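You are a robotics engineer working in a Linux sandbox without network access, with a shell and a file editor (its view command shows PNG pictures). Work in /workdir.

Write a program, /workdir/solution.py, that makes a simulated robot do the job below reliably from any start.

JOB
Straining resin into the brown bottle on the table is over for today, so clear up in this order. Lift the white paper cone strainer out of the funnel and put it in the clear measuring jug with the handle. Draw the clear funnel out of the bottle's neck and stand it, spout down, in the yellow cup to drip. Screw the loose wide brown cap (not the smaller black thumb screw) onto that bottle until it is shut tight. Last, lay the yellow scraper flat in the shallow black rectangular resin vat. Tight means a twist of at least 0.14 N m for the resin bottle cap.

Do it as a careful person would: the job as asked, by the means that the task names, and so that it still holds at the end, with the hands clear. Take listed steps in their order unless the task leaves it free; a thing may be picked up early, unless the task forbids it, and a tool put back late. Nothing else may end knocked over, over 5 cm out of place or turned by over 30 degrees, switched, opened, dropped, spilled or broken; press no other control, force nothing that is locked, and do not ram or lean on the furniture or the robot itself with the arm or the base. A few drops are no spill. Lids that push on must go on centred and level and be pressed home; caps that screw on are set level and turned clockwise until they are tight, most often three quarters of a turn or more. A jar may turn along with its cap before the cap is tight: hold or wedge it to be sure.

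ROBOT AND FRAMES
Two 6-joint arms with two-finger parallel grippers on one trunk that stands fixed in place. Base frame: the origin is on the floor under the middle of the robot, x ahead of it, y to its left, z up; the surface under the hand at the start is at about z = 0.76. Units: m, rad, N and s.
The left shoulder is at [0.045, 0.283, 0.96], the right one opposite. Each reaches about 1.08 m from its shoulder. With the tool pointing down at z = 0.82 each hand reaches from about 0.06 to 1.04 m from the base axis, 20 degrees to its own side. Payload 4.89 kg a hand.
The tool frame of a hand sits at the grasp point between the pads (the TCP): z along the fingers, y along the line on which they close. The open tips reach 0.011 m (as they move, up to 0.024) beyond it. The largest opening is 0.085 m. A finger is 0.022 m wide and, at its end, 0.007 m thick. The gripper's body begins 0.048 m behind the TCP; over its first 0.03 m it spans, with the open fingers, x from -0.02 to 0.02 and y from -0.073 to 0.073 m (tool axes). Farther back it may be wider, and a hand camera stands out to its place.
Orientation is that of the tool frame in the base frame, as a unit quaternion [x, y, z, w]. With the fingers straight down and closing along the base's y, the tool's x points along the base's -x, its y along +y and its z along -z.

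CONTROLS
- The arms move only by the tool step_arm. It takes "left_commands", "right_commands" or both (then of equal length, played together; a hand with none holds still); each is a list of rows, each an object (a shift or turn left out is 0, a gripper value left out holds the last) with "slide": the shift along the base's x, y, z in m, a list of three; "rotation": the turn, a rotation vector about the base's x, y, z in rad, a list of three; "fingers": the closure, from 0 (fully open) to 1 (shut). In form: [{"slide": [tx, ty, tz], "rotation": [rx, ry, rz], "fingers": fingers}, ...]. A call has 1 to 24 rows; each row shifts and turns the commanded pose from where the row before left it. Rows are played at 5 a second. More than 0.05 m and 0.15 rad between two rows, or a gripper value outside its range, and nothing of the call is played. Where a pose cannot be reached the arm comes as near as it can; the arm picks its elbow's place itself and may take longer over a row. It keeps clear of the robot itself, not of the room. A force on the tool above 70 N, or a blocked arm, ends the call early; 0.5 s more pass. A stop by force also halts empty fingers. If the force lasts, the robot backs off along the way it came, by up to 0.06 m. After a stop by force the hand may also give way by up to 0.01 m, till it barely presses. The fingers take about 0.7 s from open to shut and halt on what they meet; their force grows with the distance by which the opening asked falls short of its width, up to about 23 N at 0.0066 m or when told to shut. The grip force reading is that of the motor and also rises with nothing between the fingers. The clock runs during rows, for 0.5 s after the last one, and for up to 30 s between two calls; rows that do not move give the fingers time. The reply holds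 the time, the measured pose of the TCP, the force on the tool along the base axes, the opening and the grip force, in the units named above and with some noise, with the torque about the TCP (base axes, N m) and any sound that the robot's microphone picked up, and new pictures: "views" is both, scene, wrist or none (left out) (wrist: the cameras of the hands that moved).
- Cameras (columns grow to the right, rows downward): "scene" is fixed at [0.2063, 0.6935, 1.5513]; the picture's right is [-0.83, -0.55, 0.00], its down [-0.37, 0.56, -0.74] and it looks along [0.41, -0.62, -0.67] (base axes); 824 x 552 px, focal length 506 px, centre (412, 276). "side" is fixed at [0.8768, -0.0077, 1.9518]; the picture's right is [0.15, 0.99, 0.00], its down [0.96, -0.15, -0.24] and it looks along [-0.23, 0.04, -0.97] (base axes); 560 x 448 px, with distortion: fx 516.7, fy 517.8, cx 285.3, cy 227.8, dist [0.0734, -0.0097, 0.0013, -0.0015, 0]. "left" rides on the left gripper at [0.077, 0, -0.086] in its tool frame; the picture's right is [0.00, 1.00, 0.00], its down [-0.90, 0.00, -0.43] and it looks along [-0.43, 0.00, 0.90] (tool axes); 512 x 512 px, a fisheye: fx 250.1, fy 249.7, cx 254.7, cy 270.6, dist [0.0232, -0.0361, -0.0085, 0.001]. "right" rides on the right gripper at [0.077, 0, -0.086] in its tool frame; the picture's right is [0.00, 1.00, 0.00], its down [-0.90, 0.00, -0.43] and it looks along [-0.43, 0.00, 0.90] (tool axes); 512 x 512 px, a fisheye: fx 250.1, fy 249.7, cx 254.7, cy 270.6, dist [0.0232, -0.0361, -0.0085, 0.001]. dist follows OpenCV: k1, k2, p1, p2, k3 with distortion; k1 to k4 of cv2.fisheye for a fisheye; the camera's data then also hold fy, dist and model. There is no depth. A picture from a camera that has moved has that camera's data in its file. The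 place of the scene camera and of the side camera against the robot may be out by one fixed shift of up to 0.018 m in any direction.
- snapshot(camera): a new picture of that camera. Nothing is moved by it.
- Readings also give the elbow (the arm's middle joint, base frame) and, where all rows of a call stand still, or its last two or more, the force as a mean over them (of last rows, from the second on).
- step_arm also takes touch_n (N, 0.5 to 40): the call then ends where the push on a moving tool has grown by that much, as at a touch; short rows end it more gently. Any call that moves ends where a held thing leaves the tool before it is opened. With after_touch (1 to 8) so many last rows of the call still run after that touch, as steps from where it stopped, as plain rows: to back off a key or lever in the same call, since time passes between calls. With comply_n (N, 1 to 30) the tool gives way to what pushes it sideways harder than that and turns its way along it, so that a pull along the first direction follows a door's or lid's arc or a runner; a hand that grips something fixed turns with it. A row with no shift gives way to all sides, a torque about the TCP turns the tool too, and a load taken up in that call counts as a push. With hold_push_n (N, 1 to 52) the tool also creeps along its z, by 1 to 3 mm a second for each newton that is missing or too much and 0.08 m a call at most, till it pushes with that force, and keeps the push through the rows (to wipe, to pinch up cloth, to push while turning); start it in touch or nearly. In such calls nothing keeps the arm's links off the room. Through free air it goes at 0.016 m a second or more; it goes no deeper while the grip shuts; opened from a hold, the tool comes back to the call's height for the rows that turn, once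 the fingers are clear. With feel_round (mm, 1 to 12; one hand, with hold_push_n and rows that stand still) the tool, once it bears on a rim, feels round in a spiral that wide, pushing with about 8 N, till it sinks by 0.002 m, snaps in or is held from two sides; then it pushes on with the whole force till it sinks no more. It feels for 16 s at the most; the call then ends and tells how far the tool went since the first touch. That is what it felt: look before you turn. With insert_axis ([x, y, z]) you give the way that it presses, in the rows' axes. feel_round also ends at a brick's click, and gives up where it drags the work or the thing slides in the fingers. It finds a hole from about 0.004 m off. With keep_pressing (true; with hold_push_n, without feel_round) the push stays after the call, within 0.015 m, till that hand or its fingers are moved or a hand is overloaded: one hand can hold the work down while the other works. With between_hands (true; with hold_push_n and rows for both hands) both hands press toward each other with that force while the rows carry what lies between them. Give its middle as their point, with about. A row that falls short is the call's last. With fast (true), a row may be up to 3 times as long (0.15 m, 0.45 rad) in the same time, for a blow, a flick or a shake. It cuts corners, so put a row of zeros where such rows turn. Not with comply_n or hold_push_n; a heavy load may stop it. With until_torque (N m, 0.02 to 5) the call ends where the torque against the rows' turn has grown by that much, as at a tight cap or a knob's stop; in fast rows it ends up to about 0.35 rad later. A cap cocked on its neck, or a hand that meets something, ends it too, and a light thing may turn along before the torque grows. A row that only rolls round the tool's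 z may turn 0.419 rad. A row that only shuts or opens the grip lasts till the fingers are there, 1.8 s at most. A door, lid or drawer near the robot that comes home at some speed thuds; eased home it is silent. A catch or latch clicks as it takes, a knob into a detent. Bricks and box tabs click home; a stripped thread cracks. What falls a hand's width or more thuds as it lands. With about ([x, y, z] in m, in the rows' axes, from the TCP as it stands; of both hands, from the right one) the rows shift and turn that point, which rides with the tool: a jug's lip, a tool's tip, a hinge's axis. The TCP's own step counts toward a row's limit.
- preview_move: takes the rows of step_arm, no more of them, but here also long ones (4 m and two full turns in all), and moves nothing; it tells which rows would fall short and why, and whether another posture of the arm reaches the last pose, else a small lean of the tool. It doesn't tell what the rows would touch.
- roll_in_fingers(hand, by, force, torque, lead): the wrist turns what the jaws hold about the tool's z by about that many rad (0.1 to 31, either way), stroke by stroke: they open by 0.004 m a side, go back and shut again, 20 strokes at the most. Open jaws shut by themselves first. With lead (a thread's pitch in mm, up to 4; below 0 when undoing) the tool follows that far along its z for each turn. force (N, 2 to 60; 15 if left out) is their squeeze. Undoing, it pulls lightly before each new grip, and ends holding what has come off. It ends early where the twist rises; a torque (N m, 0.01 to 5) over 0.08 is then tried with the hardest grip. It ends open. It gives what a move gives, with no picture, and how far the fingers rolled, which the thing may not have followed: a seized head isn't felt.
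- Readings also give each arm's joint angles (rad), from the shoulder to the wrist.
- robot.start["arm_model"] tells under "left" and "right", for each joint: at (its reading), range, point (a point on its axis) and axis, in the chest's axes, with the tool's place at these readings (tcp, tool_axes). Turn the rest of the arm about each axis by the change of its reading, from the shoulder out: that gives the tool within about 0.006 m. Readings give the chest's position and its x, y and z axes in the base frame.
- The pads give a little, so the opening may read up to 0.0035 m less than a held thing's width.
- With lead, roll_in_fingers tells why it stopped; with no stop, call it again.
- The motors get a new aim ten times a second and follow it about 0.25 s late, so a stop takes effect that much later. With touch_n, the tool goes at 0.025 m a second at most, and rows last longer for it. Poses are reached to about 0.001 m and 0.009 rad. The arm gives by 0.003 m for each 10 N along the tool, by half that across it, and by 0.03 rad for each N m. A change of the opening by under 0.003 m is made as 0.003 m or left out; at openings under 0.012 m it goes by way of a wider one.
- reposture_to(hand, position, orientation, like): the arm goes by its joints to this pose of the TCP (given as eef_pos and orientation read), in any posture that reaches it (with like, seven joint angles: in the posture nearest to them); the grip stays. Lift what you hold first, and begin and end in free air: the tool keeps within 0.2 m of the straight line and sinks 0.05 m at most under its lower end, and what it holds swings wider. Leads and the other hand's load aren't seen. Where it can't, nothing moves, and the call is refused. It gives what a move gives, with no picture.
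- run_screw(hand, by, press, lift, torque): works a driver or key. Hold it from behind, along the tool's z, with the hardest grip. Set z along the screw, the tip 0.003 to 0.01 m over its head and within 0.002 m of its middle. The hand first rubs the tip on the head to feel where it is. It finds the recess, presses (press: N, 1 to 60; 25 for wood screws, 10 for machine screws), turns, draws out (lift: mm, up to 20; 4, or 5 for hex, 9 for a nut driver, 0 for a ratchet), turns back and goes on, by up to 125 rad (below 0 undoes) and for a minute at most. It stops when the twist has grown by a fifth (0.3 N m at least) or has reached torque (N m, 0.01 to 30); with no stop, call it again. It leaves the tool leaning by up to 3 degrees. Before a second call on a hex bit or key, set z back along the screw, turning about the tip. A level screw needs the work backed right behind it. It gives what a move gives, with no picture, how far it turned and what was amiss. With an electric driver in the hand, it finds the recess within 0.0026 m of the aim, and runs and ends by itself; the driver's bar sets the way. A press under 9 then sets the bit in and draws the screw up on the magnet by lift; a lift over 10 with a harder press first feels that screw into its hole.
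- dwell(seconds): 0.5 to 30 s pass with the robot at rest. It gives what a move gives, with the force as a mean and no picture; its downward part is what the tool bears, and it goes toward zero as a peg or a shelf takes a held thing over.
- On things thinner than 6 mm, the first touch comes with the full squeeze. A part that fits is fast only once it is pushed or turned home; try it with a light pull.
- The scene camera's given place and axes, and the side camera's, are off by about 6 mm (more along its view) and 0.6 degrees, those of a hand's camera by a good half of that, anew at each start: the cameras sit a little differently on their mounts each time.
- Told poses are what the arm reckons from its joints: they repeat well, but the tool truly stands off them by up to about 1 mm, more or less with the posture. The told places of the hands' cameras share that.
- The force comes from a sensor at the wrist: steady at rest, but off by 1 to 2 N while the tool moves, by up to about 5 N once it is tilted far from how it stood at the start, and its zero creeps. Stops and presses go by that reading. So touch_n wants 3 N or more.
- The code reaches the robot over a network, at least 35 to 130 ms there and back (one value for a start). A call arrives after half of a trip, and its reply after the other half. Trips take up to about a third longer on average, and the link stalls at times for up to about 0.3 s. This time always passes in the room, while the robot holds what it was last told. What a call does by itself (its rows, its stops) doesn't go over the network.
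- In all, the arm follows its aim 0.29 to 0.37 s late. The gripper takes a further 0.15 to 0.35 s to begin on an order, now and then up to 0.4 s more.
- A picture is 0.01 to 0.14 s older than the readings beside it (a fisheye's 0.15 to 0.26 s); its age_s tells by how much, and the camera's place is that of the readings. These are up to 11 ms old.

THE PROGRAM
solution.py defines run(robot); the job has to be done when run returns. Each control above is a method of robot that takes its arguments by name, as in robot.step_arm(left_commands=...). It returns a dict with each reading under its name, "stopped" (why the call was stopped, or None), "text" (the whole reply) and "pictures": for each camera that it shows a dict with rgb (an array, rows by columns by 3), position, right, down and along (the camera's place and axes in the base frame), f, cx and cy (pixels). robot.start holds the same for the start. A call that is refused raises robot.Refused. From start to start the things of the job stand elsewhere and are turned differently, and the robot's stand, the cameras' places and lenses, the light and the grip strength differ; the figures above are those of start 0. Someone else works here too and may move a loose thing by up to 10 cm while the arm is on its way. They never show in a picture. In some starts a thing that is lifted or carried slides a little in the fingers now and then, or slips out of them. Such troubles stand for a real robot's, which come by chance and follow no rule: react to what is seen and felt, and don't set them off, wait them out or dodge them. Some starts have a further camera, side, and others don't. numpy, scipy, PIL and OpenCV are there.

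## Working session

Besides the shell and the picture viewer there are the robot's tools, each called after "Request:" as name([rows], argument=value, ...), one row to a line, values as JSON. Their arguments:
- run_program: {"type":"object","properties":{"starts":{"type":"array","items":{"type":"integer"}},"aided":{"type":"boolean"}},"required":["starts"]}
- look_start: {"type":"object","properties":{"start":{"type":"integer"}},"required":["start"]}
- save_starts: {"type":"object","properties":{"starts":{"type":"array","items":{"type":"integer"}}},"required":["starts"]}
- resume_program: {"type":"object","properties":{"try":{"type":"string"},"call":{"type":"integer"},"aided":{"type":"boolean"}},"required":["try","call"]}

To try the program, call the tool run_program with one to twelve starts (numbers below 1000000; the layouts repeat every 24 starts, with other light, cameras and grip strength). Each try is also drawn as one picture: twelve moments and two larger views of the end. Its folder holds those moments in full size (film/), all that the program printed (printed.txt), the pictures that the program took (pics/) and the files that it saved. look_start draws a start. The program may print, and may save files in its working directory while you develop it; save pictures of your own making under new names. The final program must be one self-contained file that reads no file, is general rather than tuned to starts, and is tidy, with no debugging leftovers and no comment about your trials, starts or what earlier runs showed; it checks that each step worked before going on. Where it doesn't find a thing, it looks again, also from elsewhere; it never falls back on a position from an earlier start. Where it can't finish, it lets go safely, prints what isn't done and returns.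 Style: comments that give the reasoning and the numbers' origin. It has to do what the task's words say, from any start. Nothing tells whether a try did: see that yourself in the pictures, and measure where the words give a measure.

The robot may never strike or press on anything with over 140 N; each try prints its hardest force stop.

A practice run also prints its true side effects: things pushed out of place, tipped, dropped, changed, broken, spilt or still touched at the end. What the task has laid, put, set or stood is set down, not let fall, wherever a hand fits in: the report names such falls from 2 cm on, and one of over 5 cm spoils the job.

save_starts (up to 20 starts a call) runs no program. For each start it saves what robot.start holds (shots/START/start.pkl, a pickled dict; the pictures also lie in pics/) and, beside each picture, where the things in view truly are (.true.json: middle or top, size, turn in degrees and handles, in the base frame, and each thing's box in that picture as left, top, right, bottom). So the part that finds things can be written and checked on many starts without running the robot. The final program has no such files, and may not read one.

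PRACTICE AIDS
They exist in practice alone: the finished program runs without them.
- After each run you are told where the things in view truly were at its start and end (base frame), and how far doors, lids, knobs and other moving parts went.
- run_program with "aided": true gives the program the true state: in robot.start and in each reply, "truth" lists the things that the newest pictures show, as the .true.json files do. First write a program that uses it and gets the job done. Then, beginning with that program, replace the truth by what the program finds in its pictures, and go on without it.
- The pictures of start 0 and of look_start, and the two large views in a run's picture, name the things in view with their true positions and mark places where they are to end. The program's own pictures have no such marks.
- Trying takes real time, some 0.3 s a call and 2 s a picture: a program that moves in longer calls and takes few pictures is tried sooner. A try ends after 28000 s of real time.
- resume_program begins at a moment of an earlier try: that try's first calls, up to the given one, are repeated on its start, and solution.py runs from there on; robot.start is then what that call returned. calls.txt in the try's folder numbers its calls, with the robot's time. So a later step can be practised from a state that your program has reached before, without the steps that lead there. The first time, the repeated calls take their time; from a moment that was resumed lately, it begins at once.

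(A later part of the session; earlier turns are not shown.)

View /workdir/out/end39.png

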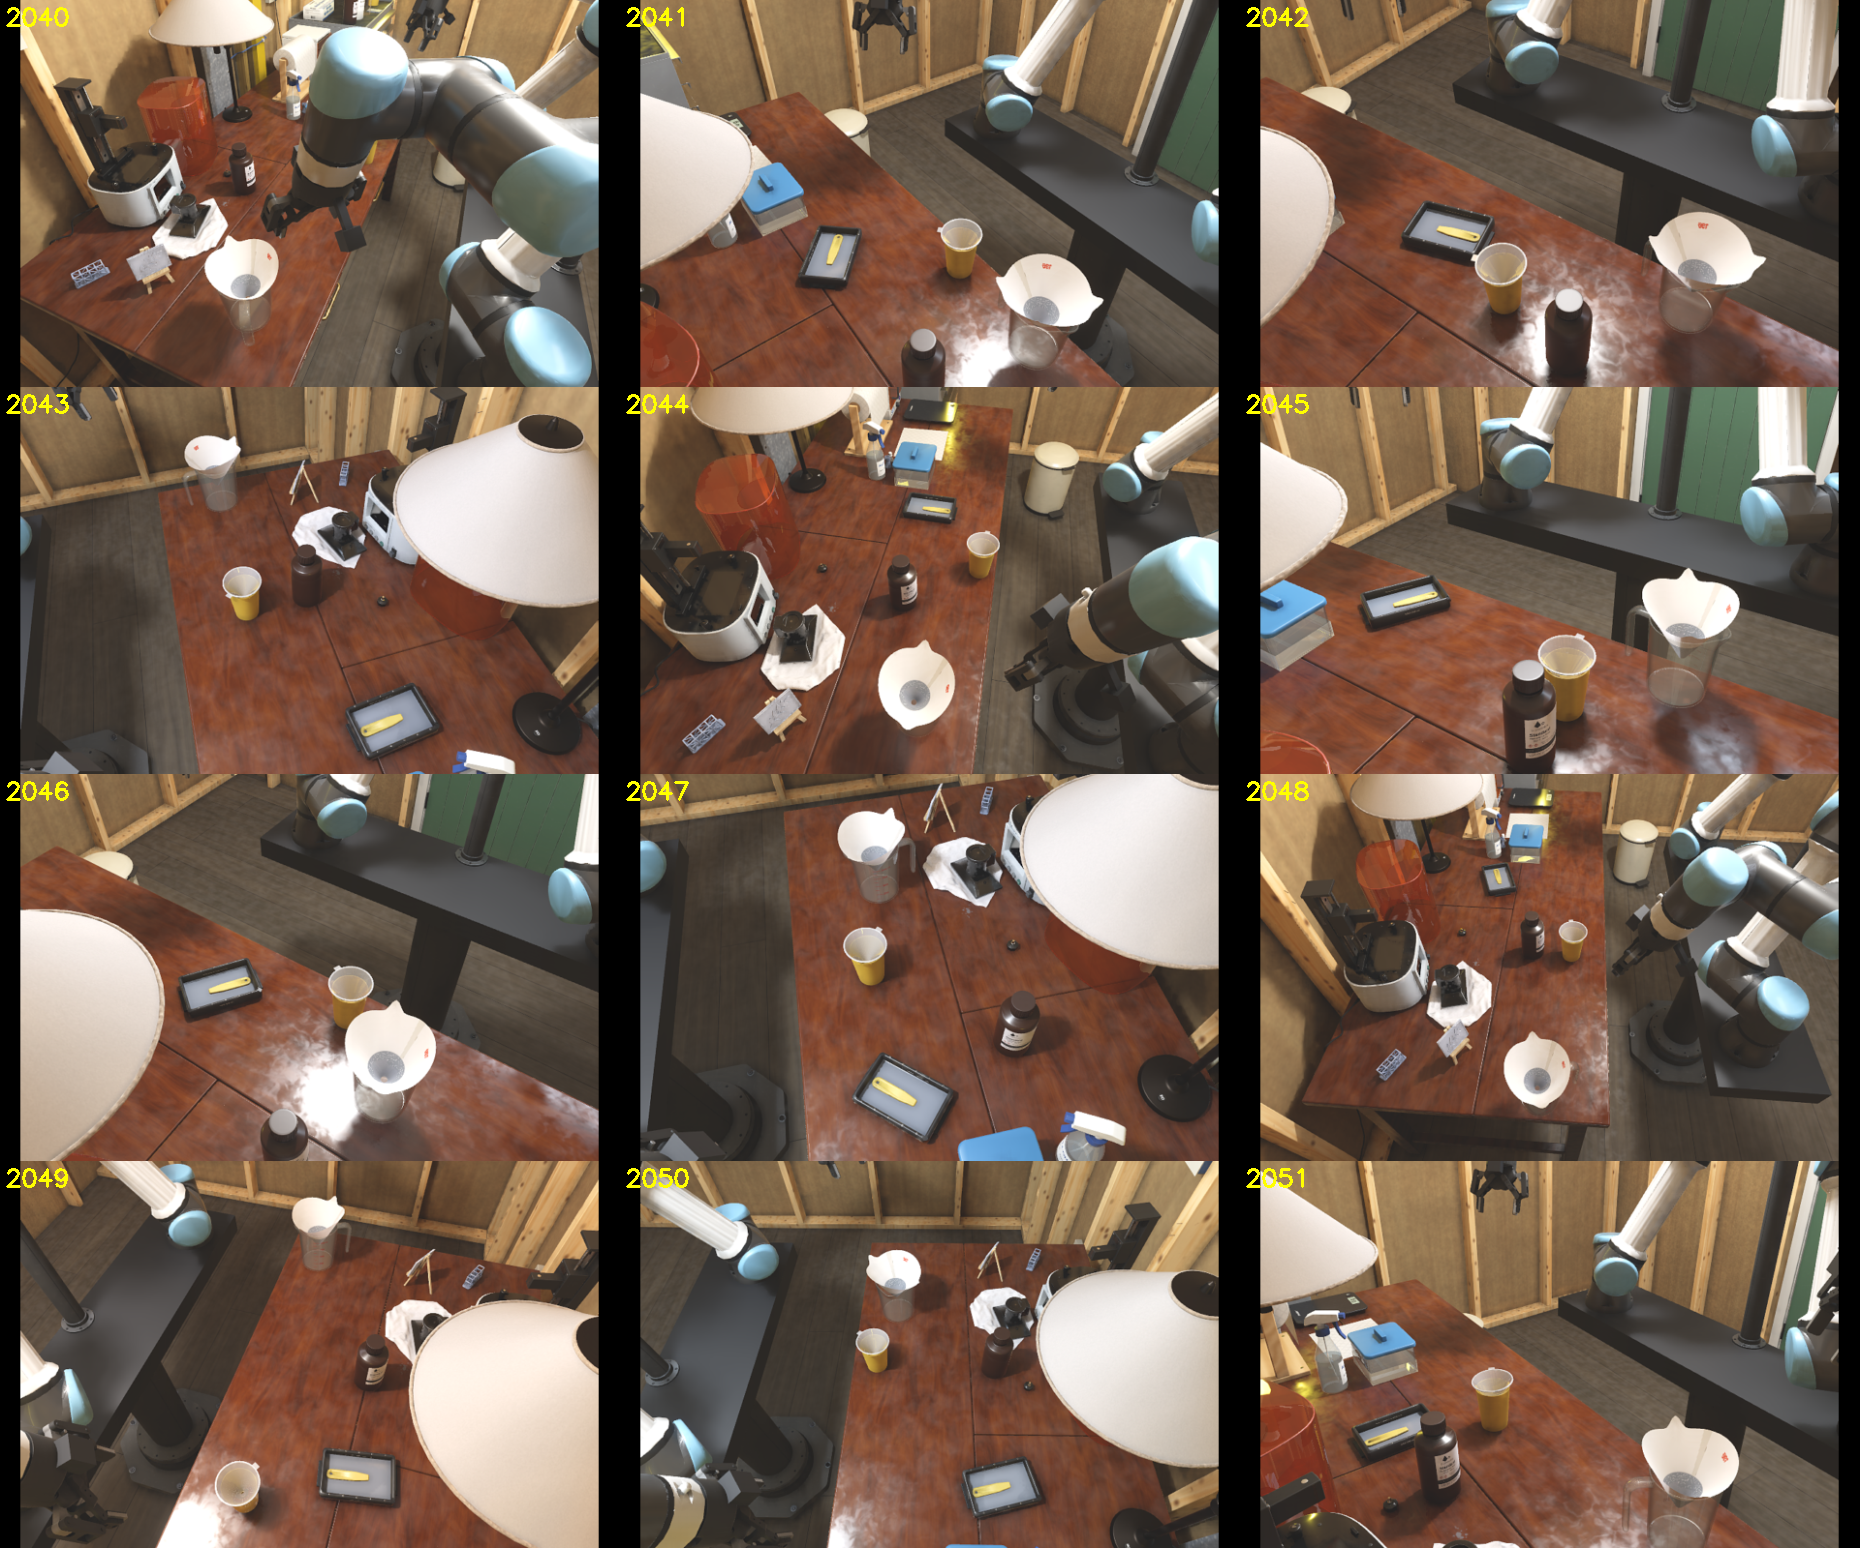

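View /workdir/out/s2044_right.png

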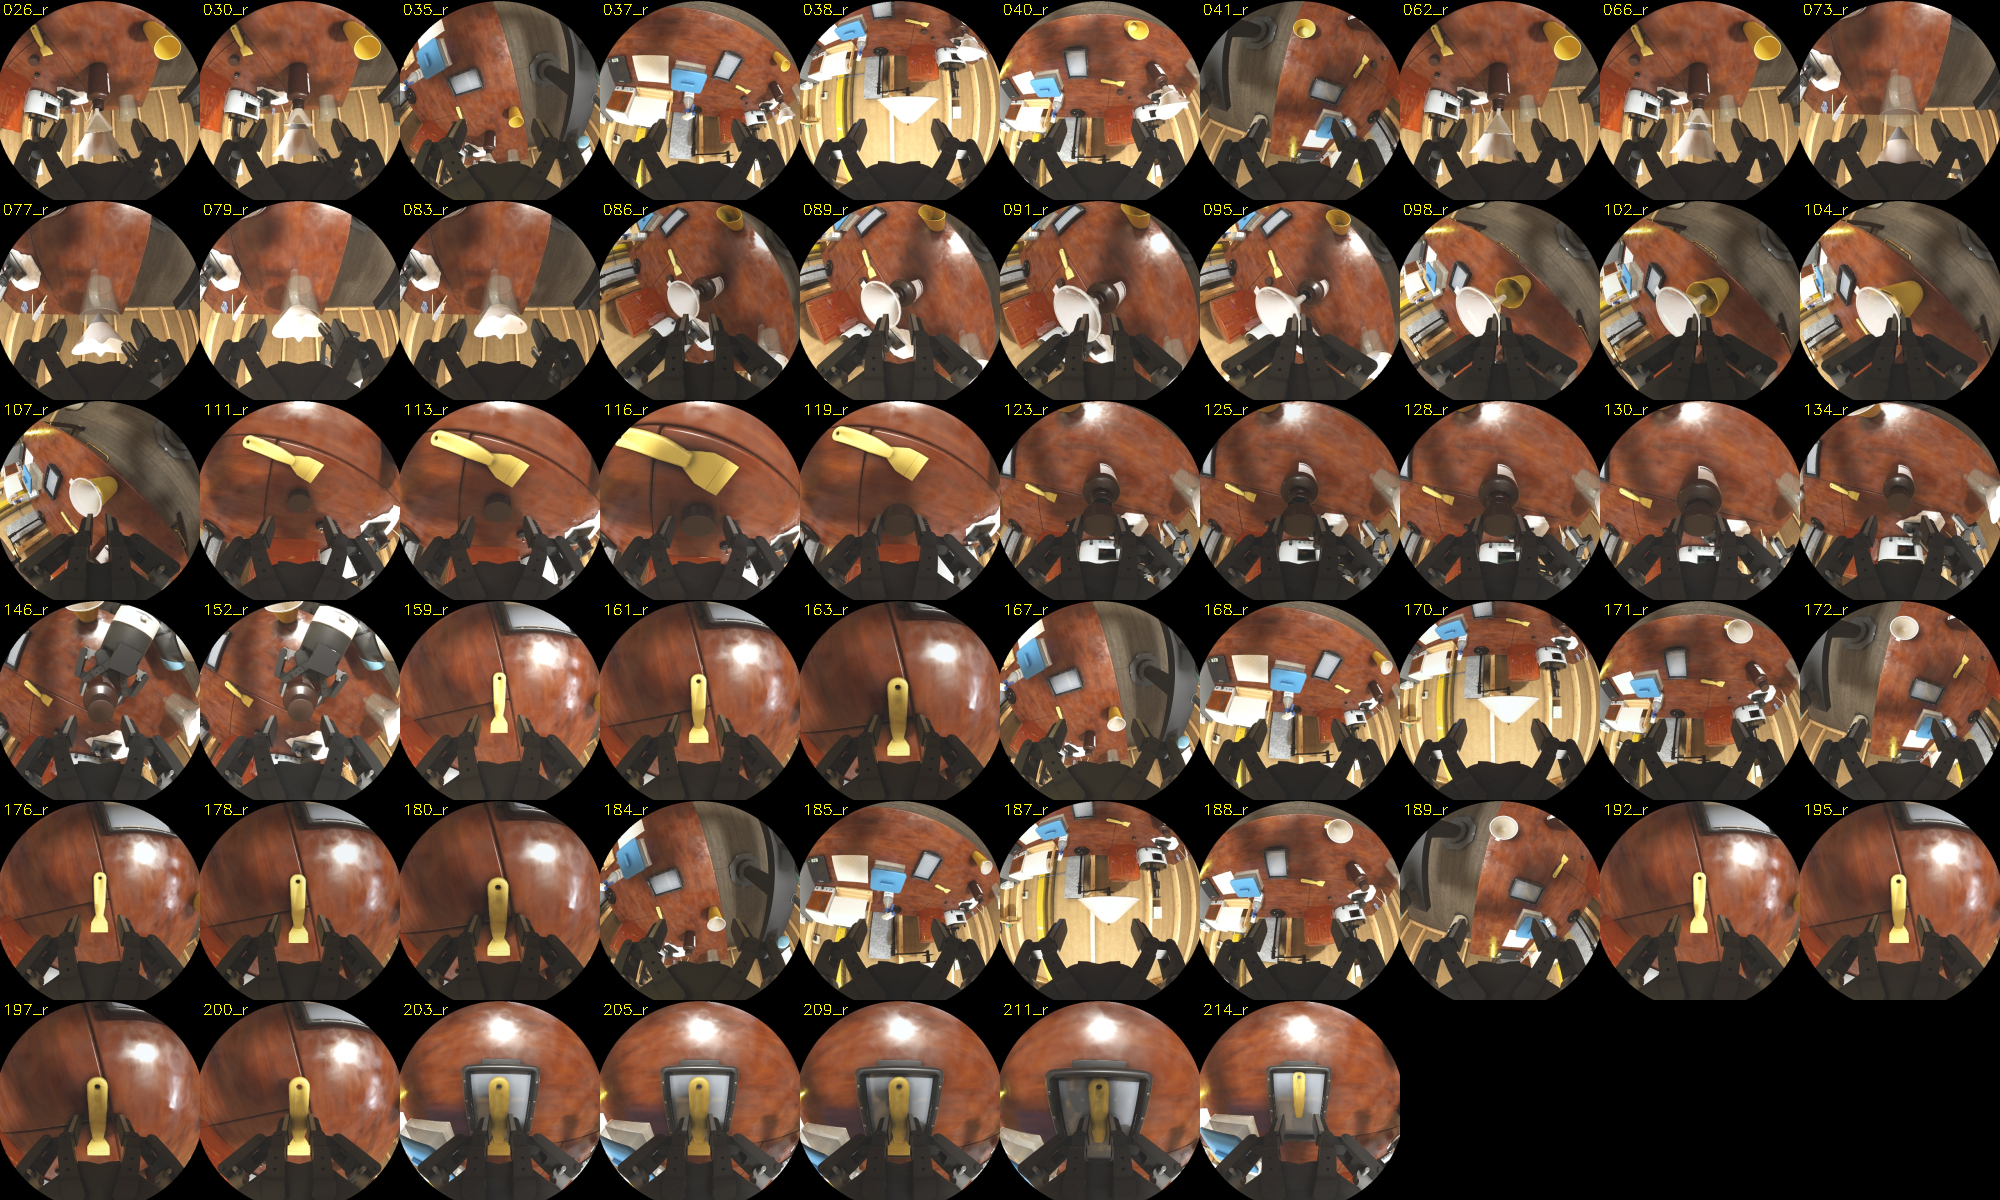

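View /workdir/out/s2044_left.png

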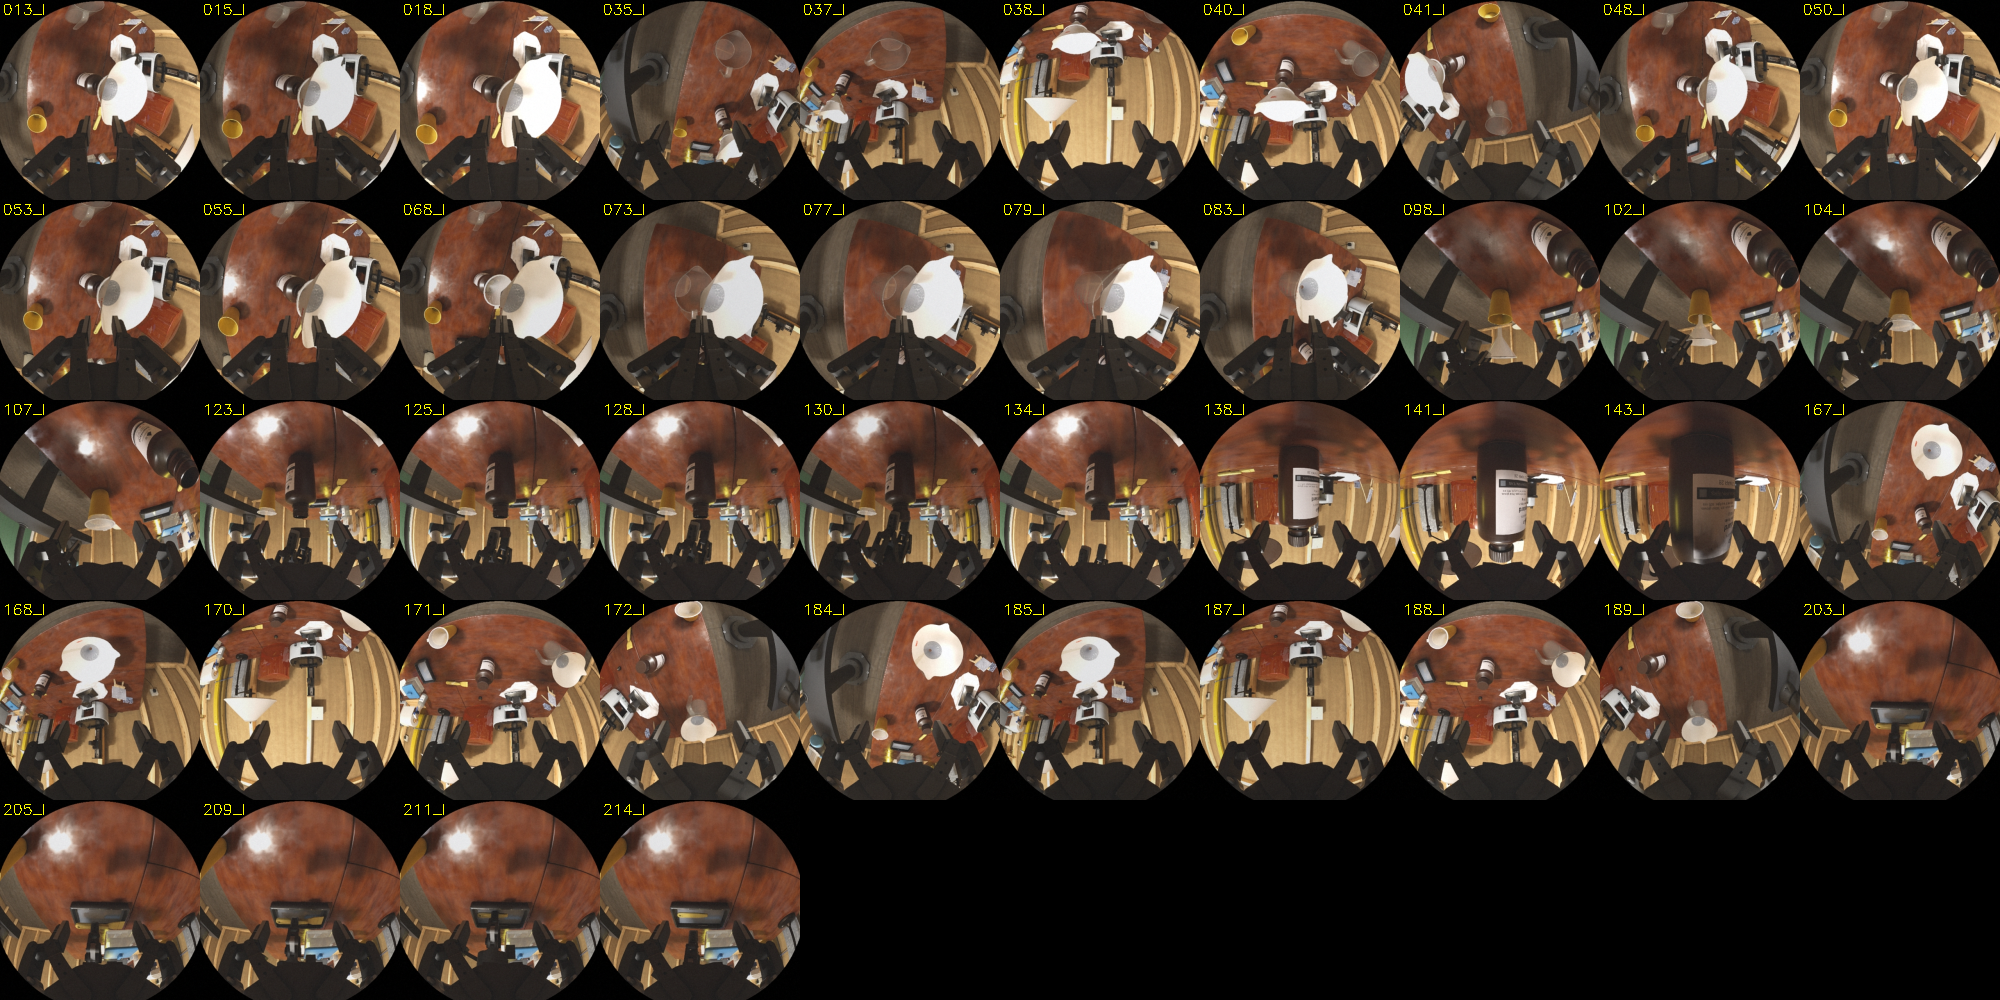

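```bash
cd /workdir; sed -n 120,178p runs/039_start2044/calls.txt | tr '\n' ';'; echo; ls runs/039_start2044/pics | grep png | tr '\n' ' '; echo; grep -n "def \|^class " solution.py | sed -n 60,200p
```

```text
120 341.2 s step_arm;121 346.7 s step_arm;122 348.0 s step_arm;123 349.8 s step_arm;124 353.4 s step_arm;125 357.6 s step_arm;126 358.6 s step_arm;127 361.4 s step_arm;128 362.3 s step_arm;129 365.1 s step_arm;130 366.1 s step_arm;131 368.1 s step_arm;132 369.4 s step_arm;133 373.8 s step_arm;134 376.2 s step_arm;135 379.5 s step_arm;136 382.1 s step_arm;137 384.4 s step_arm;138 387.9 s step_arm;139 395.6 s step_arm;140 400.9 s step_arm;141 401.8 s step_arm;142 404.6 s step_arm;143 405.6 s step_arm;144 408.3 s step_arm;145 409.3 s step_arm;146 411.9 s step_arm;147 413.4 s step_arm;148 417.8 s step_arm;149 420.1 s step_arm;150 423.5 s step_arm;151 426.1 s step_arm;152 428.3 s step_arm;153 431.9 s step_arm;154 439.2 s step_arm;155 444.5 s step_arm;156 445.4 s step_arm;157 448.1 s step_arm;158 449.1 s step_arm;159 451.8 s step_arm;160 452.8 s step_arm;161 454.7 s step_arm;162 456.2 s step_arm;163 457.2 s step_arm;164 462.6 s step_arm;165 467.4 s step_arm;166 468.3 s step_arm;167 469.8 s step_arm;168 470.7 s step_arm;169 472.2 s step_arm;170 473.7 s step_arm;171 474.7 s step_arm;172 477.2 s step_arm;173 478.2 s step_arm;174 480.0 s step_arm;175 481.7 s step_arm;176 482.7 s step_arm;177 487.8 s step_arm;178 491.1 s step_arm;
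000_left.png 000_right.png 000_scene.png 000_side.png 001_left.png 001_right.png 002_left.png 002_right.png 004_left.png 004_right.png 005_left.png 005_right.png 006_left.png 006_right.png 013_left.png 015_left.png 018_left.png 026_right.png 030_right.png 035_left.png 035_right.png 037_left.png 037_right.png 038_left.png 038_right.png 040_left.png 040_right.png 041_left.png 041_right.png 048_left.png 050_left.png 053_left.png 055_left.png 062_right.png 066_right.png 068_left.png 073_left.png 073_right.png 077_left.png 077_right.png 079_left.png 079_right.png 083_left.png 083_right.png 086_right.png 089_right.png 091_right.png 095_right.png 098_left.png 098_right.png 102_left.png 102_right.png 104_left.png 104_right.png 107_left.png 107_right.png 111_right.png 113_right.png 116_right.png 119_right.png 123_left.png 123_right.png 125_left.png 125_right.png 128_left.png 128_right.png 130_left.png 130_right.png 134_left.png 134_right.png 138_left.png 141_left.png 143_left.png 146_right.png 152_right.png 159_right.png 161_right.png 163_right.png 167_left.png 167_right.png 168_left.png 168_right.png 170_left.png 170_right.png 171_left.png 171_right.png 172_left.png 172_right.png 176_right.png 178_right.png 180_right.png 184_left.png 184_right.png 185_left.png 185_right.png 187_left.png 187_right.png 188_left.png 188_right.png 189_left.png 189_right.png 192_right.png 195_right.png 197_right.png 200_right.png 203_left.png 203_right.png 205_left.png 205_right.png 209_left.png 209_right.png 211_left.png 211_right.png 214_left.png 214_right.png 
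630:def find_lamp(views):
663:def bulk_points(name, extra=0.0):
672:def bulk_distance(name, pose, points):
688:class Clutter:
693:    def __init__(self, grid, heights):
701:    def distance(self, points):
718:def leaning(lean):
723:def tools_of(poses):
732:def tool_of(pose):
736:class Posture:
739:    def __init__(self, hand, tools):
762:def poses_of(hand, tools):
772:def shifted(poses, shift):
777:def backed(poses, distance):
788:def finger_spheres(opening):
795:class Body:
798:    def __init__(self, hand, poses, opening, load=np.zeros((0, 3))):
804:        def link(a, b, count, radius):
808:        def on_tool(spheres):
826:def gap(first, second):
836:def crowding(clearance):
841:def spaced(corners, step, swing):
859:def closure(opening):
864:def mirrored(hand, left_pose):
869:def parking(hand):
874:class Cell:
877:    def __init__(self, robot):
890:    def call(self, control, **arguments):
903:    def slipped(self, hand):
911:    def tool(self, hand):
915:    def pose(self, hand):
918:    def opening(self, hand):
921:    def body(self, hand, poses=None, opening=None, load=None):
930:    def cost(self, hand, poses, opening=None, load=None, touching=(), absent=(), parked=False):
954:    def route(self, hand, goal, **conditions):
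958:        def best_of(ways):
987:    def rows(self, hand, poses):
994:    def slide(self, hand, corners, step=0.035, opening=None, touch=None):
1013:    def go(self, hand, goal, opening=None, **conditions):
1019:    def set_fingers(self, hand, opening):
1022:    def park(self, hand):
1026:    def park_both(self):
1035:    def views_in_reading(self, hands):
1045:    def look(self, *hands):
1050:    def unblocked(self, name, views, place=None):
1067:    def in_vat(self, pose):
1070:    def pile(self, name):
1077:    def note(self, name, pose):
1084:    def spot(self, name, views, far=0.115):
1101:    def check_load(self, hand, views):
1126:def tool_frame(place, pointing, closing):
1132:def strainer_grips():
1143:def from_above(place, yaw, lean, opening, floor):
1151:def funnel_grips():
1163:def cap_grips():
1172:def scraper_grips():
1178:class Handling:
1188:    def __init__(self, grips, opening, width, release, into, rest, short, play, dip, proud):
1215:class Hands(Cell):
1218:    def __init__(self, robot):
1222:    def holder(self, name):
1226:    def holds(self, hand):
1232:    def clear_of(self, others, bottom):
1237:    def way_out(self, name):
1246:    def places(self, name):
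1253:    def placing_costs(self, hand, name, hold):
1262:    def plan_pick(self, name, hands=SIDE):
1287:    def close_on(self, hand, name, grip, opening):
1296:    def advance(self, hand, name, grip, now, then):
1305:    def grip(self, hand, name, grip, opening):
1321:    def take(self, name):
1329:    def hand_over(self, giver):
1343:    def lift(self, hand, height, step=0.012):
1346:    def lift_clear(self, hand):
1351:    def draw_back(self, hand, distance=HOVER):
1355:    def let_go(self, hand, opening):
1360:    def set_down(self, hand):
1377:    def watch(self, hand, target, dip, busy):
1401:    def line_up(self, name, into, views):
1420:    def aim(self, hand, choice):
1431:    def bring(self, hand, height):
1459:    def put(self, hand):
1483:    def in_place(self, name):
1508:class Job(Hands):
1511:    def __init__(self, robot):
1518:    def tour(self, hands, wider=0):
1530:    def survey(self):
1558:    def on_table(self, name, views):
1563:        def news(look, guesses):
1578:    def search(self, name, views):
1593:    def recover(self):
1612:    def persist(self, step):
1625:    def move(self, name):
1644:    def funnel_seated(self, views):
1655:    def part_from_funnel(self, hand):
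1669:    def screwing_poses(self, hand, spots):
1676:    def plan_hold(self, hand):
1701:    def shift_bottle(self, hand, shift):
1712:    def close_bottle(self):
1732:    def screw(self, hand):
1753:    def give_up(self):
1764:def run(robot):
```

```bash
cd /workdir; cat src/80_steps.py
```

```text
# ---------------------------------------------------------------------------------------------
# The job
# ---------------------------------------------------------------------------------------------

# Poses of the left hand for looking over the table, mirrored for the right: high and near the robot, where
# nothing stands, and turned all ways, which is what calibrates the cameras.
TOUR = np.array([(0.55, 0.30, 1.13, -1.3, 0.15, 0), (0.60, 0.46, 1.15, -0.25, 0.55, 0), (0.58, 0.20, 1.28, 0, 1.1, 0),
                 (0.60, 0.17, 1.15, 0, 0.5, 0), (0.56, 0.20, 1.13, 1.3, 0.15, 0)])

USUAL_GREY = 82     # the median of a well exposed first picture; the things' colours are given for that exposure
ATTEMPTS = 6        # at each step
TIGHT = 0.25        # N m: well over the 0.14 asked for, since the wrist's sensor is not exact

# What can hold each thing up, and at what height.
SEATS = {"strainer": {"funnel": STRAINER_IN_FUNNEL, "jug": STRAINER_IN_JUG}, "cap": {"bottle": CAP_ON_NECK},
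         "funnel": {"bottle": FUNNEL_IN_BOTTLE, "cup": FUNNEL_IN_CUP}, "scraper": {"vat": VAT_FLOOR}}


class Job(Hands):
    """The steps of the job. Each can be taken up again from wherever it was left off."""

    def __init__(self, robot):
        super().__init__(robot)
        self.first_views = []               # of the table as it was found
        self.first_bulk = {}                # name: points round where that thing stood in them
        self.bottle_shift = np.zeros(3)     # how far the hands have moved the bottle from its place
        self.thread_taken = False           # whether the cap has gone down its thread

    def tour(self, hands, wider=0):
        """Pictures of the whole table from the given hands, so much farther out to the sides."""
        views = []
        for left in shifted(TOUR, np.tile([0, wider, 0], (len(TOUR), 1))):
            goals = {hand: mirrored(hand, left) for hand in hands}
            count = max(len(spaced([self.pose(hand), goal], 0.045, 0.14)) for hand, goal in goals.items())
            self.call("step_arm", views="wrist", **{
                f"{hand}_commands": self.rows(hand, np.linspace(self.pose(hand), goal, count)[1:]) + [{}] * 2
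                for hand, goal in goals.items()})
            views += self.views_in_reading(hands)
        return views

    def survey(self):
        """Look over the table with both hands, calibrate their cameras, and find everything."""
        self.gain = {hand: USUAL_GREY / max(np.median(self.reading["pictures"][hand]["rgb"]), 1) for hand in SIDE}
        views = self.views_in_reading(SIDE) + self.tour(SIDE)
        table = table_colour(views)
        for hand in SIDE:
            self.mount[hand] = calibrate([view for view in views if view.hand == hand], table)
        lamp = find_lamp(views)
        if lamp is not None:
            self.things.update({"lamp": lamp, "lamp stand": lamp @ frame([0.17, 0, 0])})
        wider = [0.14, 0.07]        # further tours, should a thing not show
        for name in ("strainer", "cup", "jug", "vat", "scraper", "cap"):        # tall things first: they hide others
            base = STRAINER_IN_FUNNEL if name == "strainer" else TABLE
            while True:
                pose, score = find(name, self.unblocked(name, views), base)
                if score > SURE:
                    break
                if not wider:
                    raise Trouble(f"the {name} was not found")
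                views += self.tour(SIDE, wider.pop())
            self.things[name] = pose
            if name == "strainer":      # it hides what holds it
                self.things["funnel"] = frame((FUNNEL_IN_BOTTLE - STRAINER_IN_FUNNEL) * UP) @ pose
                self.things["bottle"] = standing(*pose[:2, 3])
        self.first_views = views
        self.first_bulk = {name: carry(self.things[name], bulk_points(name, 0.008)) for name in SHAPES}
        self.clutter = Clutter(*clutter_heights([view.without(self.first_bulk.values()) for view in views], table))

    def on_table(self, name, views):
        """Poses in which a lost thing may lie on the table, with scores. After a fall it may lie any way up."""
        shape, fallen = SHAPES[name], name in self.unsettled
        before = [view.without([self.first_bulk[name]]) for view in self.first_views]

        def news(look, guesses):
            """Bits of other things can look alike, but those were in the first views too, and that is taken off."""
            return [(pose, score - rated(look, [pose], before)[0][1])
                    for pose, score in rated(look, guesses, views) if score > SURE]

        guesses = candidates(shape, views, WORK_AREA, TABLE, 6)
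        places = places_in(area_round(self.things[name][:2, 3], 0.35), shape.step)      # as far as it may roll
        for attitude in FALLEN.get(name, []) if fallen else []:
            guesses += sweep(shape, views, places[self.clutter.distance(places + 0.02 * UP) > 0], attitude, 8)
        found = news(shape, guesses)
        if fallen and name == "cap":
            found += [(pose @ OVERTURNED["cap"], score)
                      for pose, score in news(OPEN_CAP, candidates(OPEN_CAP, views, WORK_AREA, TABLE, 6))]
        return found

    def search(self, name, views):
        """Look for a lost thing on the table and in anything that can hold it. Tells whether it was found."""
        options = [(pose, score, None) for pose, score in self.on_table(name, self.unblocked(name, views))]
        for holder, height in SEATS.get(name, {}).items():
            seat = standing(*self.things[holder][:2, 3], 0, height)
            pose, score = find(name, self.unblocked(name, views, seat), height, seat[:2, 3], 0.115)
            options.append((pose, score - 0.1, holder))     # an empty holder's own rim gives 0.1 to 0.3
        pose, score, holder = max(options, key=lambda option: option[1], default=(None, 0, None))
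        if score > SURE:
            if holder and norm((pose - self.things[holder])[:2, 3]) > 0.025:        # the two were moved together
                self.note(holder, frame((pose - self.things[holder])[:3, 3] * [1, 1, 0]) @ self.things[holder])
            self.things[name] = pose
            self.lost.remove(name)
        return score > SURE

    def recover(self):
        """After trouble: get both hands clear, and search for whatever is lost."""
        for hand in SIDE:
            with contextlib.suppress(Trouble):
                if self.load[hand] and not self.holds(hand):
                    self.slipped(hand)
                if self.load[hand]:
                    self.lift_clear(hand)
            here, back = self.cost(hand, np.array([self.pose(hand), backed(self.pose(hand), HOVER)]))
            if back < here and not self.load[hand]:
                self.draw_back(hand)
        self.park_both()
        views, wider = [], [0.14, 0.07, 0]
        for name in sorted(self.lost):
            while not (views and self.search(name, views)):
                if not wider:
                    raise Trouble(f"the {name} was not found again")
                views += self.tour([hand for hand in SIDE if not self.load[hand]], wider.pop())

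    def persist(self, step):
        """Do a step, and after trouble take it up again, a few times."""
        for attempt in range(ATTEMPTS):
            try:
                if attempt:
                    self.recover()
                return step()
            except Trouble:
                if attempt == ATTEMPTS - 1:
                    raise

    # --- strainer, funnel, scraper, and the cap as far as the neck

    def move(self, name):
        """Take a thing and put it in its container, going on from wherever that was left off."""
        hand = self.holder(name)
        if hand is None:
            if self.in_place(name):
                return
            in_funnel = name == "strainer" and "funnel" in self.pile(name)
            hand = self.take(name)
            if in_funnel:
                self.part_from_funnel(hand)
            self.lift_clear(hand)
        self.check_load(hand, self.look(hand))
        if self.placing_costs(hand, *self.load[hand])[1].min() >= BLOCKED:
            hand = self.hand_over(hand)
        self.put(hand)
        self.spot(name, self.look(*SIDE))
        if not self.in_place(name):
            raise Trouble(f"the {name} does not rest properly in the {HANDLING[name].into}")

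    def funnel_seated(self, views):
        """Whether the funnel's outline fits better in the bottle's neck than hanging from the lifted strainer."""
        x, y = self.things["strainer"][:2, 3]       # its tip marks the funnel's axis
        cone = carry(self.things["strainer"], np.r_[[np.zeros(3)], strainer_rim(AROUND)])
        views = [view.without([cone]) for view in views]
        freedom = np.array([0.005, 0.005, 0.001, 0.1, 0.1, 1])
        seated, *hanging = (fit(SHAPES["funnel"], standing(x, y, 0, FUNNEL_IN_BOTTLE + rise), views, freedom)[1]
                            for rise in (0, 0.014, 0.019, 0.024))
        # In a level view a seated funnel's support is 0.6 or more, and under 0.5 where there is none.
        return seated > min(1.2 * max(hanging), 0.54)

    def part_from_funnel(self, hand):
        """Wet paper clings. Lift it only so far that the spout stays in the neck, till the funnel is back down."""
        pose = self.pose(hand)
        self.watch(OTHER[hand], self.things["bottle"][:3, 3] + 0.2 * UP, 0.2, [pose, shifted(pose, 0.08 * UP)])
        self.lift(hand, 0.026, 0.006)
        for _ in range(10):
            self.call("dwell", seconds=5)
            if self.funnel_seated(self.look(OTHER[hand])):
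                return
            self.call("step_arm", **{f"{hand}_commands": [{"slide": [0, 0, way * 0.012]} for way in (-1, 1) * 3]})
        raise Trouble("the funnel clings to the strainer")

    # --- screwing the cap

    def screwing_poses(self, hand, spots):
        """The hand upright on the cap over spots (n, 3), from one end of its last joint's travel to the other."""
        poses = np.zeros((len(spots), 6))
        poses[:, :2], poses[:, 2] = spots[:, :2], CAP_ON_NECK + 0.029
        poses[:, 3] = Posture(hand, tools_of(poses)).plane
        return poses[:, None] + np.linspace(2.75, -2.75, 9)[:, None] * np.eye(6)[3]

    def plan_hold(self, hand):
        """How a hand best holds the bottle for the other to screw: (cost, hand, grip, a shift to a roomier spot)."""
        bottle, other = self.things["bottle"], OTHER[hand]
        conditions = {"absent": ("bottle", "cap"), "parked": True}
        shifts = np.vstack([np.zeros(3)] + [far * heading(AROUND[::3]) for far in (0.04, 0.08, 0.12, 0.16, 0.21)])
        screwing = self.screwing_poses(other, bottle[:3, 3] + shifts)
        costs = self.cost(other, np.r_[screwing, shifted(screwing, 0.04 * UP)].reshape(-1, 6), 0.06, **conditions)
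        spot_costs = 2 * costs.reshape(2, len(shifts), -1).max((0, 2)) + 5 * norm(shifts) + 0.5 * shifts.any(1)
        # From the side, round the bottle's middle, with the fingers pitched down so that the wrist clears the table.
        grips = np.array([[*(bottle[:2, 3] - 0.004 * heading(way)[:2]), z, way, np.pi / 2 - pitch, 0.0]
                          for way in np.radians(np.arange(-120, 121, 8)) for z, pitch in ((0.85, 0.45), (0.862, 0.3))])
        way_in = self.cost(hand, np.r_[grips, backed(grips, 0.035), backed(grips, HOVER)], OPEN, **conditions)
        way_in, options = way_in.reshape(3, -1).sum(0), []
        spots = np.argsort(spot_costs)[:30]
        screwers = self.body(other, screwing[spots].reshape(-1, 6), 0.06).all.reshape(len(spots), -1, 4)
        for j in np.argsort(way_in)[:14]:
            paths = shifted(grips[j], np.linspace([-self.bottle_shift], shifts[spots], 7, axis=1))
            grip = np.linalg.inv(bottle) @ tool_of(grips[j])
            load = "bottle", np.linalg.inv(grip)
            costs = self.cost(hand, paths.reshape(-1, 6), 0.075, load, ("table",), **conditions)
            costs = 2 * costs.reshape(len(spots), -1).max(1)
            costs += 2 * crowding(gap(Body(hand, paths[:, -1], 0.075).all, screwers) - 0.01) + spot_costs[spots]
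            options.append((way_in[j] + costs.min(), hand, grip, shifts[spots[costs.argmin()]]))
        return min(options, key=lambda option: option[0])

    def shift_bottle(self, hand, shift):
        """Move the held bottle, just off the table, with its cap."""
        if norm(shift) > 0.01:
            pose = self.pose(hand)
            try:
                self.slide(hand, [shifted(pose, step) for step in (0.004 * UP, shift + 0.004 * UP, shift)], 0.01)
            finally:
                shift = (self.pose(hand) - pose)[:3] * [1, 1, 0]
                self.bottle_shift = self.bottle_shift + shift
                self.things["cap"] = frame(shift) @ self.things["cap"]

    def close_bottle(self):
        """Set the cap on the neck. Then one hand holds the bottle, where there is room, and the other screws."""
        if not self.thread_taken:
            self.move("cap")
        for _ in range(4):
            cost, holder, grip, shift = min(map(self.plan_hold, SIDE), key=lambda option: option[0])
            if cost >= BLOCKED:
                raise Trouble("there is no room to hold the bottle")
            if self.grip(holder, "bottle", grip, OPEN):
                break
        else:
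            raise Trouble("the bottle does not stay in place")
        try:
            self.shift_bottle(holder, shift)
            self.screw(OTHER[holder])
            self.park(OTHER[holder])
            self.shift_bottle(holder, -self.bottle_shift)
        finally:
            self.let_go(holder, OPEN)

    def screw(self, hand):
        """Turn the cap on the held bottle till it is tight, and check that it has gone down its thread."""
        pose = self.screwing_poses(hand, self.things["bottle"][None, :3, 3])[0, 4]
        above = shifted(pose, 0.04 * UP)
        self.go(hand, above, 0.06)
        self.spot("cap", self.look(hand), 0.03)
        pose[:2], height = self.things["cap"][:2, 3], self.things["cap"][2, 3]
        self.slide(hand, [shifted(pose, 0.035 * UP), pose], 0.01)
        # The thread is a good turn long, with a pitch of 4 mm; two turns and more leave room for slip.
        reply = self.call("roll_in_fingers", hand=hand, by=14, force=20, torque=TIGHT, lead=4)
        self.slide(hand, [shifted(self.pose(hand), 0.04 * UP), above], 0.02, 0.06)
        self.spot("cap", self.look(hand), 0.03)
        tight = "torque asked" in str(reply["stopped"])
        # A cocked cap jams at once or turns for ever, and doesn't sink; one on its thread sinks by 0.005.
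        self.thread_taken |= (tight and reply["fingers rolled"] > 3) or height - self.things["cap"][2, 3] > 0.003
        if not self.thread_taken:
            self.unsettled.add("cap")
            raise Trouble("the cap does not take the thread")
        if not tight:
            raise Trouble("the cap is not tight")

    def give_up(self):
        """Leave nothing in the fingers, and the hands out of the way."""
        for hand in SIDE:
            with contextlib.suppress(Trouble):
                if self.load[hand]:
                    self.lift_clear(hand)
                    self.set_down(hand)
        with contextlib.suppress(Trouble):
            self.park_both()


def run(robot):
    """Do the steps in their order; if one can't be done, let go safely and say what is left."""
    job = Job(robot)
    steps = [("put the strainer in the jug", lambda: job.move("strainer")),
             ("stand the funnel in the cup", lambda: job.move("funnel")),
             ("screw the cap onto the bottle", job.close_bottle),
             ("lay the scraper in the vat", lambda: job.move("scraper")),
             ("take the hands away", job.park_both)]
    try:
        job.survey()
        while steps:
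            job.persist(steps[0][1])
            steps.pop(0)
    except Trouble as trouble:
        job.give_up()
        print(f"Not done, because {trouble}:", "; ".join(words for words, _ in steps))
```

```bash
cd /workdir; cat dev/hook.py; cat dev/build.py; cat dev/lg.py; ls src
```

```text
# ---- development hook (not part of the final program)
import time as _time, json as _json, pickle as _pickle
_TN={'strainer':'paint strainer','funnel':'funnel','cup':'plastic cup','jug':'measuring jug','bottle':'grey resin bottle','cap':'resin bottle cap','vat':'resin vat','scraper':'plastic scraper'}
_MID={'strainer':0.063,'funnel':0.043,'cup':0.05,'jug':0.072,'bottle':0.084,'cap':0.011,'vat':0.0135,'scraper':0.005}
_LOG=open('log.txt','w'); _N=[0]
def _log(*a): print(*a,file=_LOG,flush=True)
def _truth(r):
    t=r.get('truth') or []
    if isinstance(t,dict): t=t.get('things',t)
    return {x['name']:x for x in t}
def _err(job,name):
    t=_truth(job.reading).get(_TN.get(name))
    if name not in job.things: return ''
    p=job.things[name]; s=f'{name} {p[:3,3].round(3).tolist()} tilt {np.degrees(tilt_of(p)):.0f} yaw {np.degrees(azimuth(p[:3,0])):.0f}'
    if not t: return s
    c=np.array(t['centre'],float)
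    if name=='jug': c-=0.0145*heading(np.radians(t['yaw']))
    if name=='funnel': c-=0.0045*heading(np.radians(t['yaw']))
    return s+f" | err {((carry(p,_MID[name]*UP)-c)*1000).round().astype(int).tolist()} tilt {t['tilt']} yaw {t['yaw']}"
def _fmt(x):
    if isinstance(x,np.ndarray): return str(x.round(4 if abs(x).max()<0.02 else 3).tolist()) if x.size<=6 else '.'
    if isinstance(x,(float,np.floating)): return f'{x:.3f}'
    if isinstance(x,(tuple,list)): return '('+' '.join(_fmt(y) for y in x)+')' if len(x)<7 else '..'
    if isinstance(x,(str,int,bool,np.bool_)) or x is None: return str(x)
    return '.'
def _wrap(cls,n,after=None):
    if not hasattr(cls,n): return
    f=getattr(cls,n)
    def g(self,*a,**k):
        t=_time.process_time()
        try: r=f(self,*a,**k)
        except Exception as e:
            _log(f'#{_N[0]} {n}',_fmt(a),'RAISED',repr(e)[:200]); raise
        _log(f"#{_N[0]} t{self.reading['time']:.0f} {n}",_fmt([x for x in a if not isinstance(x,list)]),'->',_fmt(r),after(self,*a,**k) if after else '',f'cpu {_time.process_time()-t:.1f}' if _time.process_time()-t>1 else '')
        return r
    setattr(cls,n,g)
_call=Cell.call; _STATE={}
def _c(self,control,**k):
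    _N[0]+=1
    r=_call(self,control,**k)
    extra=[l for l in r.get('text','').split('\n') if l and 'joints allow' not in l and not l.startswith(('left_','right_','chest','time'))]
    if extra:
        if 'as was asked' in extra[0]: extra[0]='touch'
        _log(f'#{_N[0]}',control,'STOP',extra[:4],[np.round(r[h+'_eef_pos'],3).tolist() for h in SIDE if h+'_commands' in k or k.get('hand')==h])
    if control=='roll_in_fingers': _log('   keys',[k for k in r if not k.startswith(('left','right','chest'))])
    if r.get('pictures'):
        _STATE[_N[0]]=dict(things={n:p.copy() for n,p in self.things.items()},load=dict(self.load),mount=dict(self.mount),reading={k:v for k,v in r.items() if k!='pictures'})
        _pickle.dump(_STATE,open('state.pkl','wb'))
    return r
Cell.call=_c
_cm=colour_match; _SC=[]
def colour_match(shape,pose,views):
    r=_cm(shape,pose,views); _SC.append((round(_FS[-1],2),round(r,2))); return r
_fit=fit; _FS=[0]
def fit(*a,**k):
    r=_fit(*a,**k); _FS.append(r[1]); return r
def _scores():
    s=sorted(set(_SC),key=lambda x:-x[0]*x[1])[:2]; del _SC[:]; return str(s)
_spot=Cell.spot
def _sp(self,*a,**k):
    n=len(_FS); del _SC[:]
    try: _spot(self,*a,**k)
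    except Trouble:
        _log('   sup',np.round([_FS[n],_FS[-1]],2),_err(self,a[0]),_scores()); raise
    return float(_FS[n])
Cell.spot=_sp
_wrap(Job,'spot',lambda s,n,*a,**k:_err(s,n))
_ck=Cell.check_load
def _ck2(self,*a): _ck(self,*a); return float(max(_FS[-21:]))
Cell.check_load=_ck2
_wrap(Job,'check_load',lambda s,h,*a,**k:(_err(s,s.load[h][0]) if s.load[h] else 'LOST')+f' w {s.opening(h):.4f}')
_wrap(Job,'survey',lambda s:_pickle.dump((s.things,s.clutter.field,s.clutter.origin,s.mount),open('survey.pkl','wb')) or _scores()[:0]+' '.join(f'{n} {p[:2,3].round(3).tolist()}' for n,p in s.things.items()))
_wrap(Job,'funnel_seated',lambda s,*a,**k:str((_truth(s.reading).get('funnel') or {}).get('foot_top_z'))+f' {np.round(_FS[-4:],2)}')
_wrap(Job,'grip',lambda s,h,*a,**k:f'w {s.opening(h):.4f}')
_wrap(Job,'line_up',lambda s,*a,**k:f'{np.round(_FS[-4:],2)}')
for _n in ('hand_over','set_down','plan_pick','plan_hold','move','put','close_bottle','bring','watch','recover','screw'): _wrap(Job,_n)
_wrap(Job,'search',lambda s,n,*a,**k:'NOTE '+_err(s,n)+' '+_scores())
import glob,sys
src=''.join(open(f).read() for f in sorted(glob.glob('/workdir/src/*.py'))).rstrip('\n')+'\n'
open('/workdir/dev/sol.py','w').write(src)
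if len(sys.argv)>1:
    if sys.argv[1]!='final': src+='\n\n'+'\n'.join(open(f).read() for f in sys.argv[1:])
    open('/workdir/solution.py','w').write(src)
"compact view of logs: lg.py [-a] run-prefix"
import sys,glob,re
A=sys.argv[1:]; full='-a' in A; A=[a for a in A if a!='-a']
runs=sorted(glob.glob('/workdir/runs/*')); pre=A[0] if A else runs[-1].split('/')[-1][:3]
for r in runs:
    if not r.split('/')[-1].startswith(pre): continue
    print('==',r.split('/')[-1]); plan=[]; lastr=''
    for l in open(r+'/log.txt'):
        if 'joints allow' in l: continue
        l=l.rstrip(); e=re.search(r'err (\[.*?\])',l); big=e and max(map(abs,eval(e.group(1))))>4
        sc=re.search(r'\[\((\d\.\d+), (\d\.\d+)\)',l); low=sc and float(sc.group(1))*float(sc.group(2))<0.3
        m=re.search(r'plan_(pick) \((\w+).*-> \((\w+)',l)
        if m: plan.append(f'{m.group(2)[:4]}:{m.group(3)[0]}')
        if 'hand_over' in l: plan.append('HANDOVER')
        m=re.search(r'plan_(hold) \((\w+).*-> \((\S+) (\w+)',l)
        if m: plan.append(f'{m.group(2)[:4]}:{m.group(4)[0]}{float(m.group(3)):.1f}')
        ck=re.search(r'(?:check_load|spot).*-> (\d\.\d+)',l)
        if not full and 'RAISED' in l and l.split('RAISED')[1]==lastr: continue
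        if 'RAISED' in l: lastr=l.split('RAISED')[1]
        elif 'recover' in l: lastr=''
        if 'roll_in' in l and 'torque asked' in l: plan.append('roll'+l.split('rolled: ')[1][:3]); continue
        if full or 'RAISED' in l or ('STOP' in l and "['touch']" not in l) or 'False' in l or big or low or (ck and float(ck.group(1))<0.43) or ' sup ' in l or 'NOTE' in l:
            print('  ',re.sub(r' \[0\.0[15], 0\.0[15],[^\]]*\]','',l)[:230])
    print('   plan',*plan)
00_head.py
10_geometry.py
20_camera.py
30_shapes.py
40_room.py
50_arm.py
60_cell.py
70_job.py
80_steps.py
```

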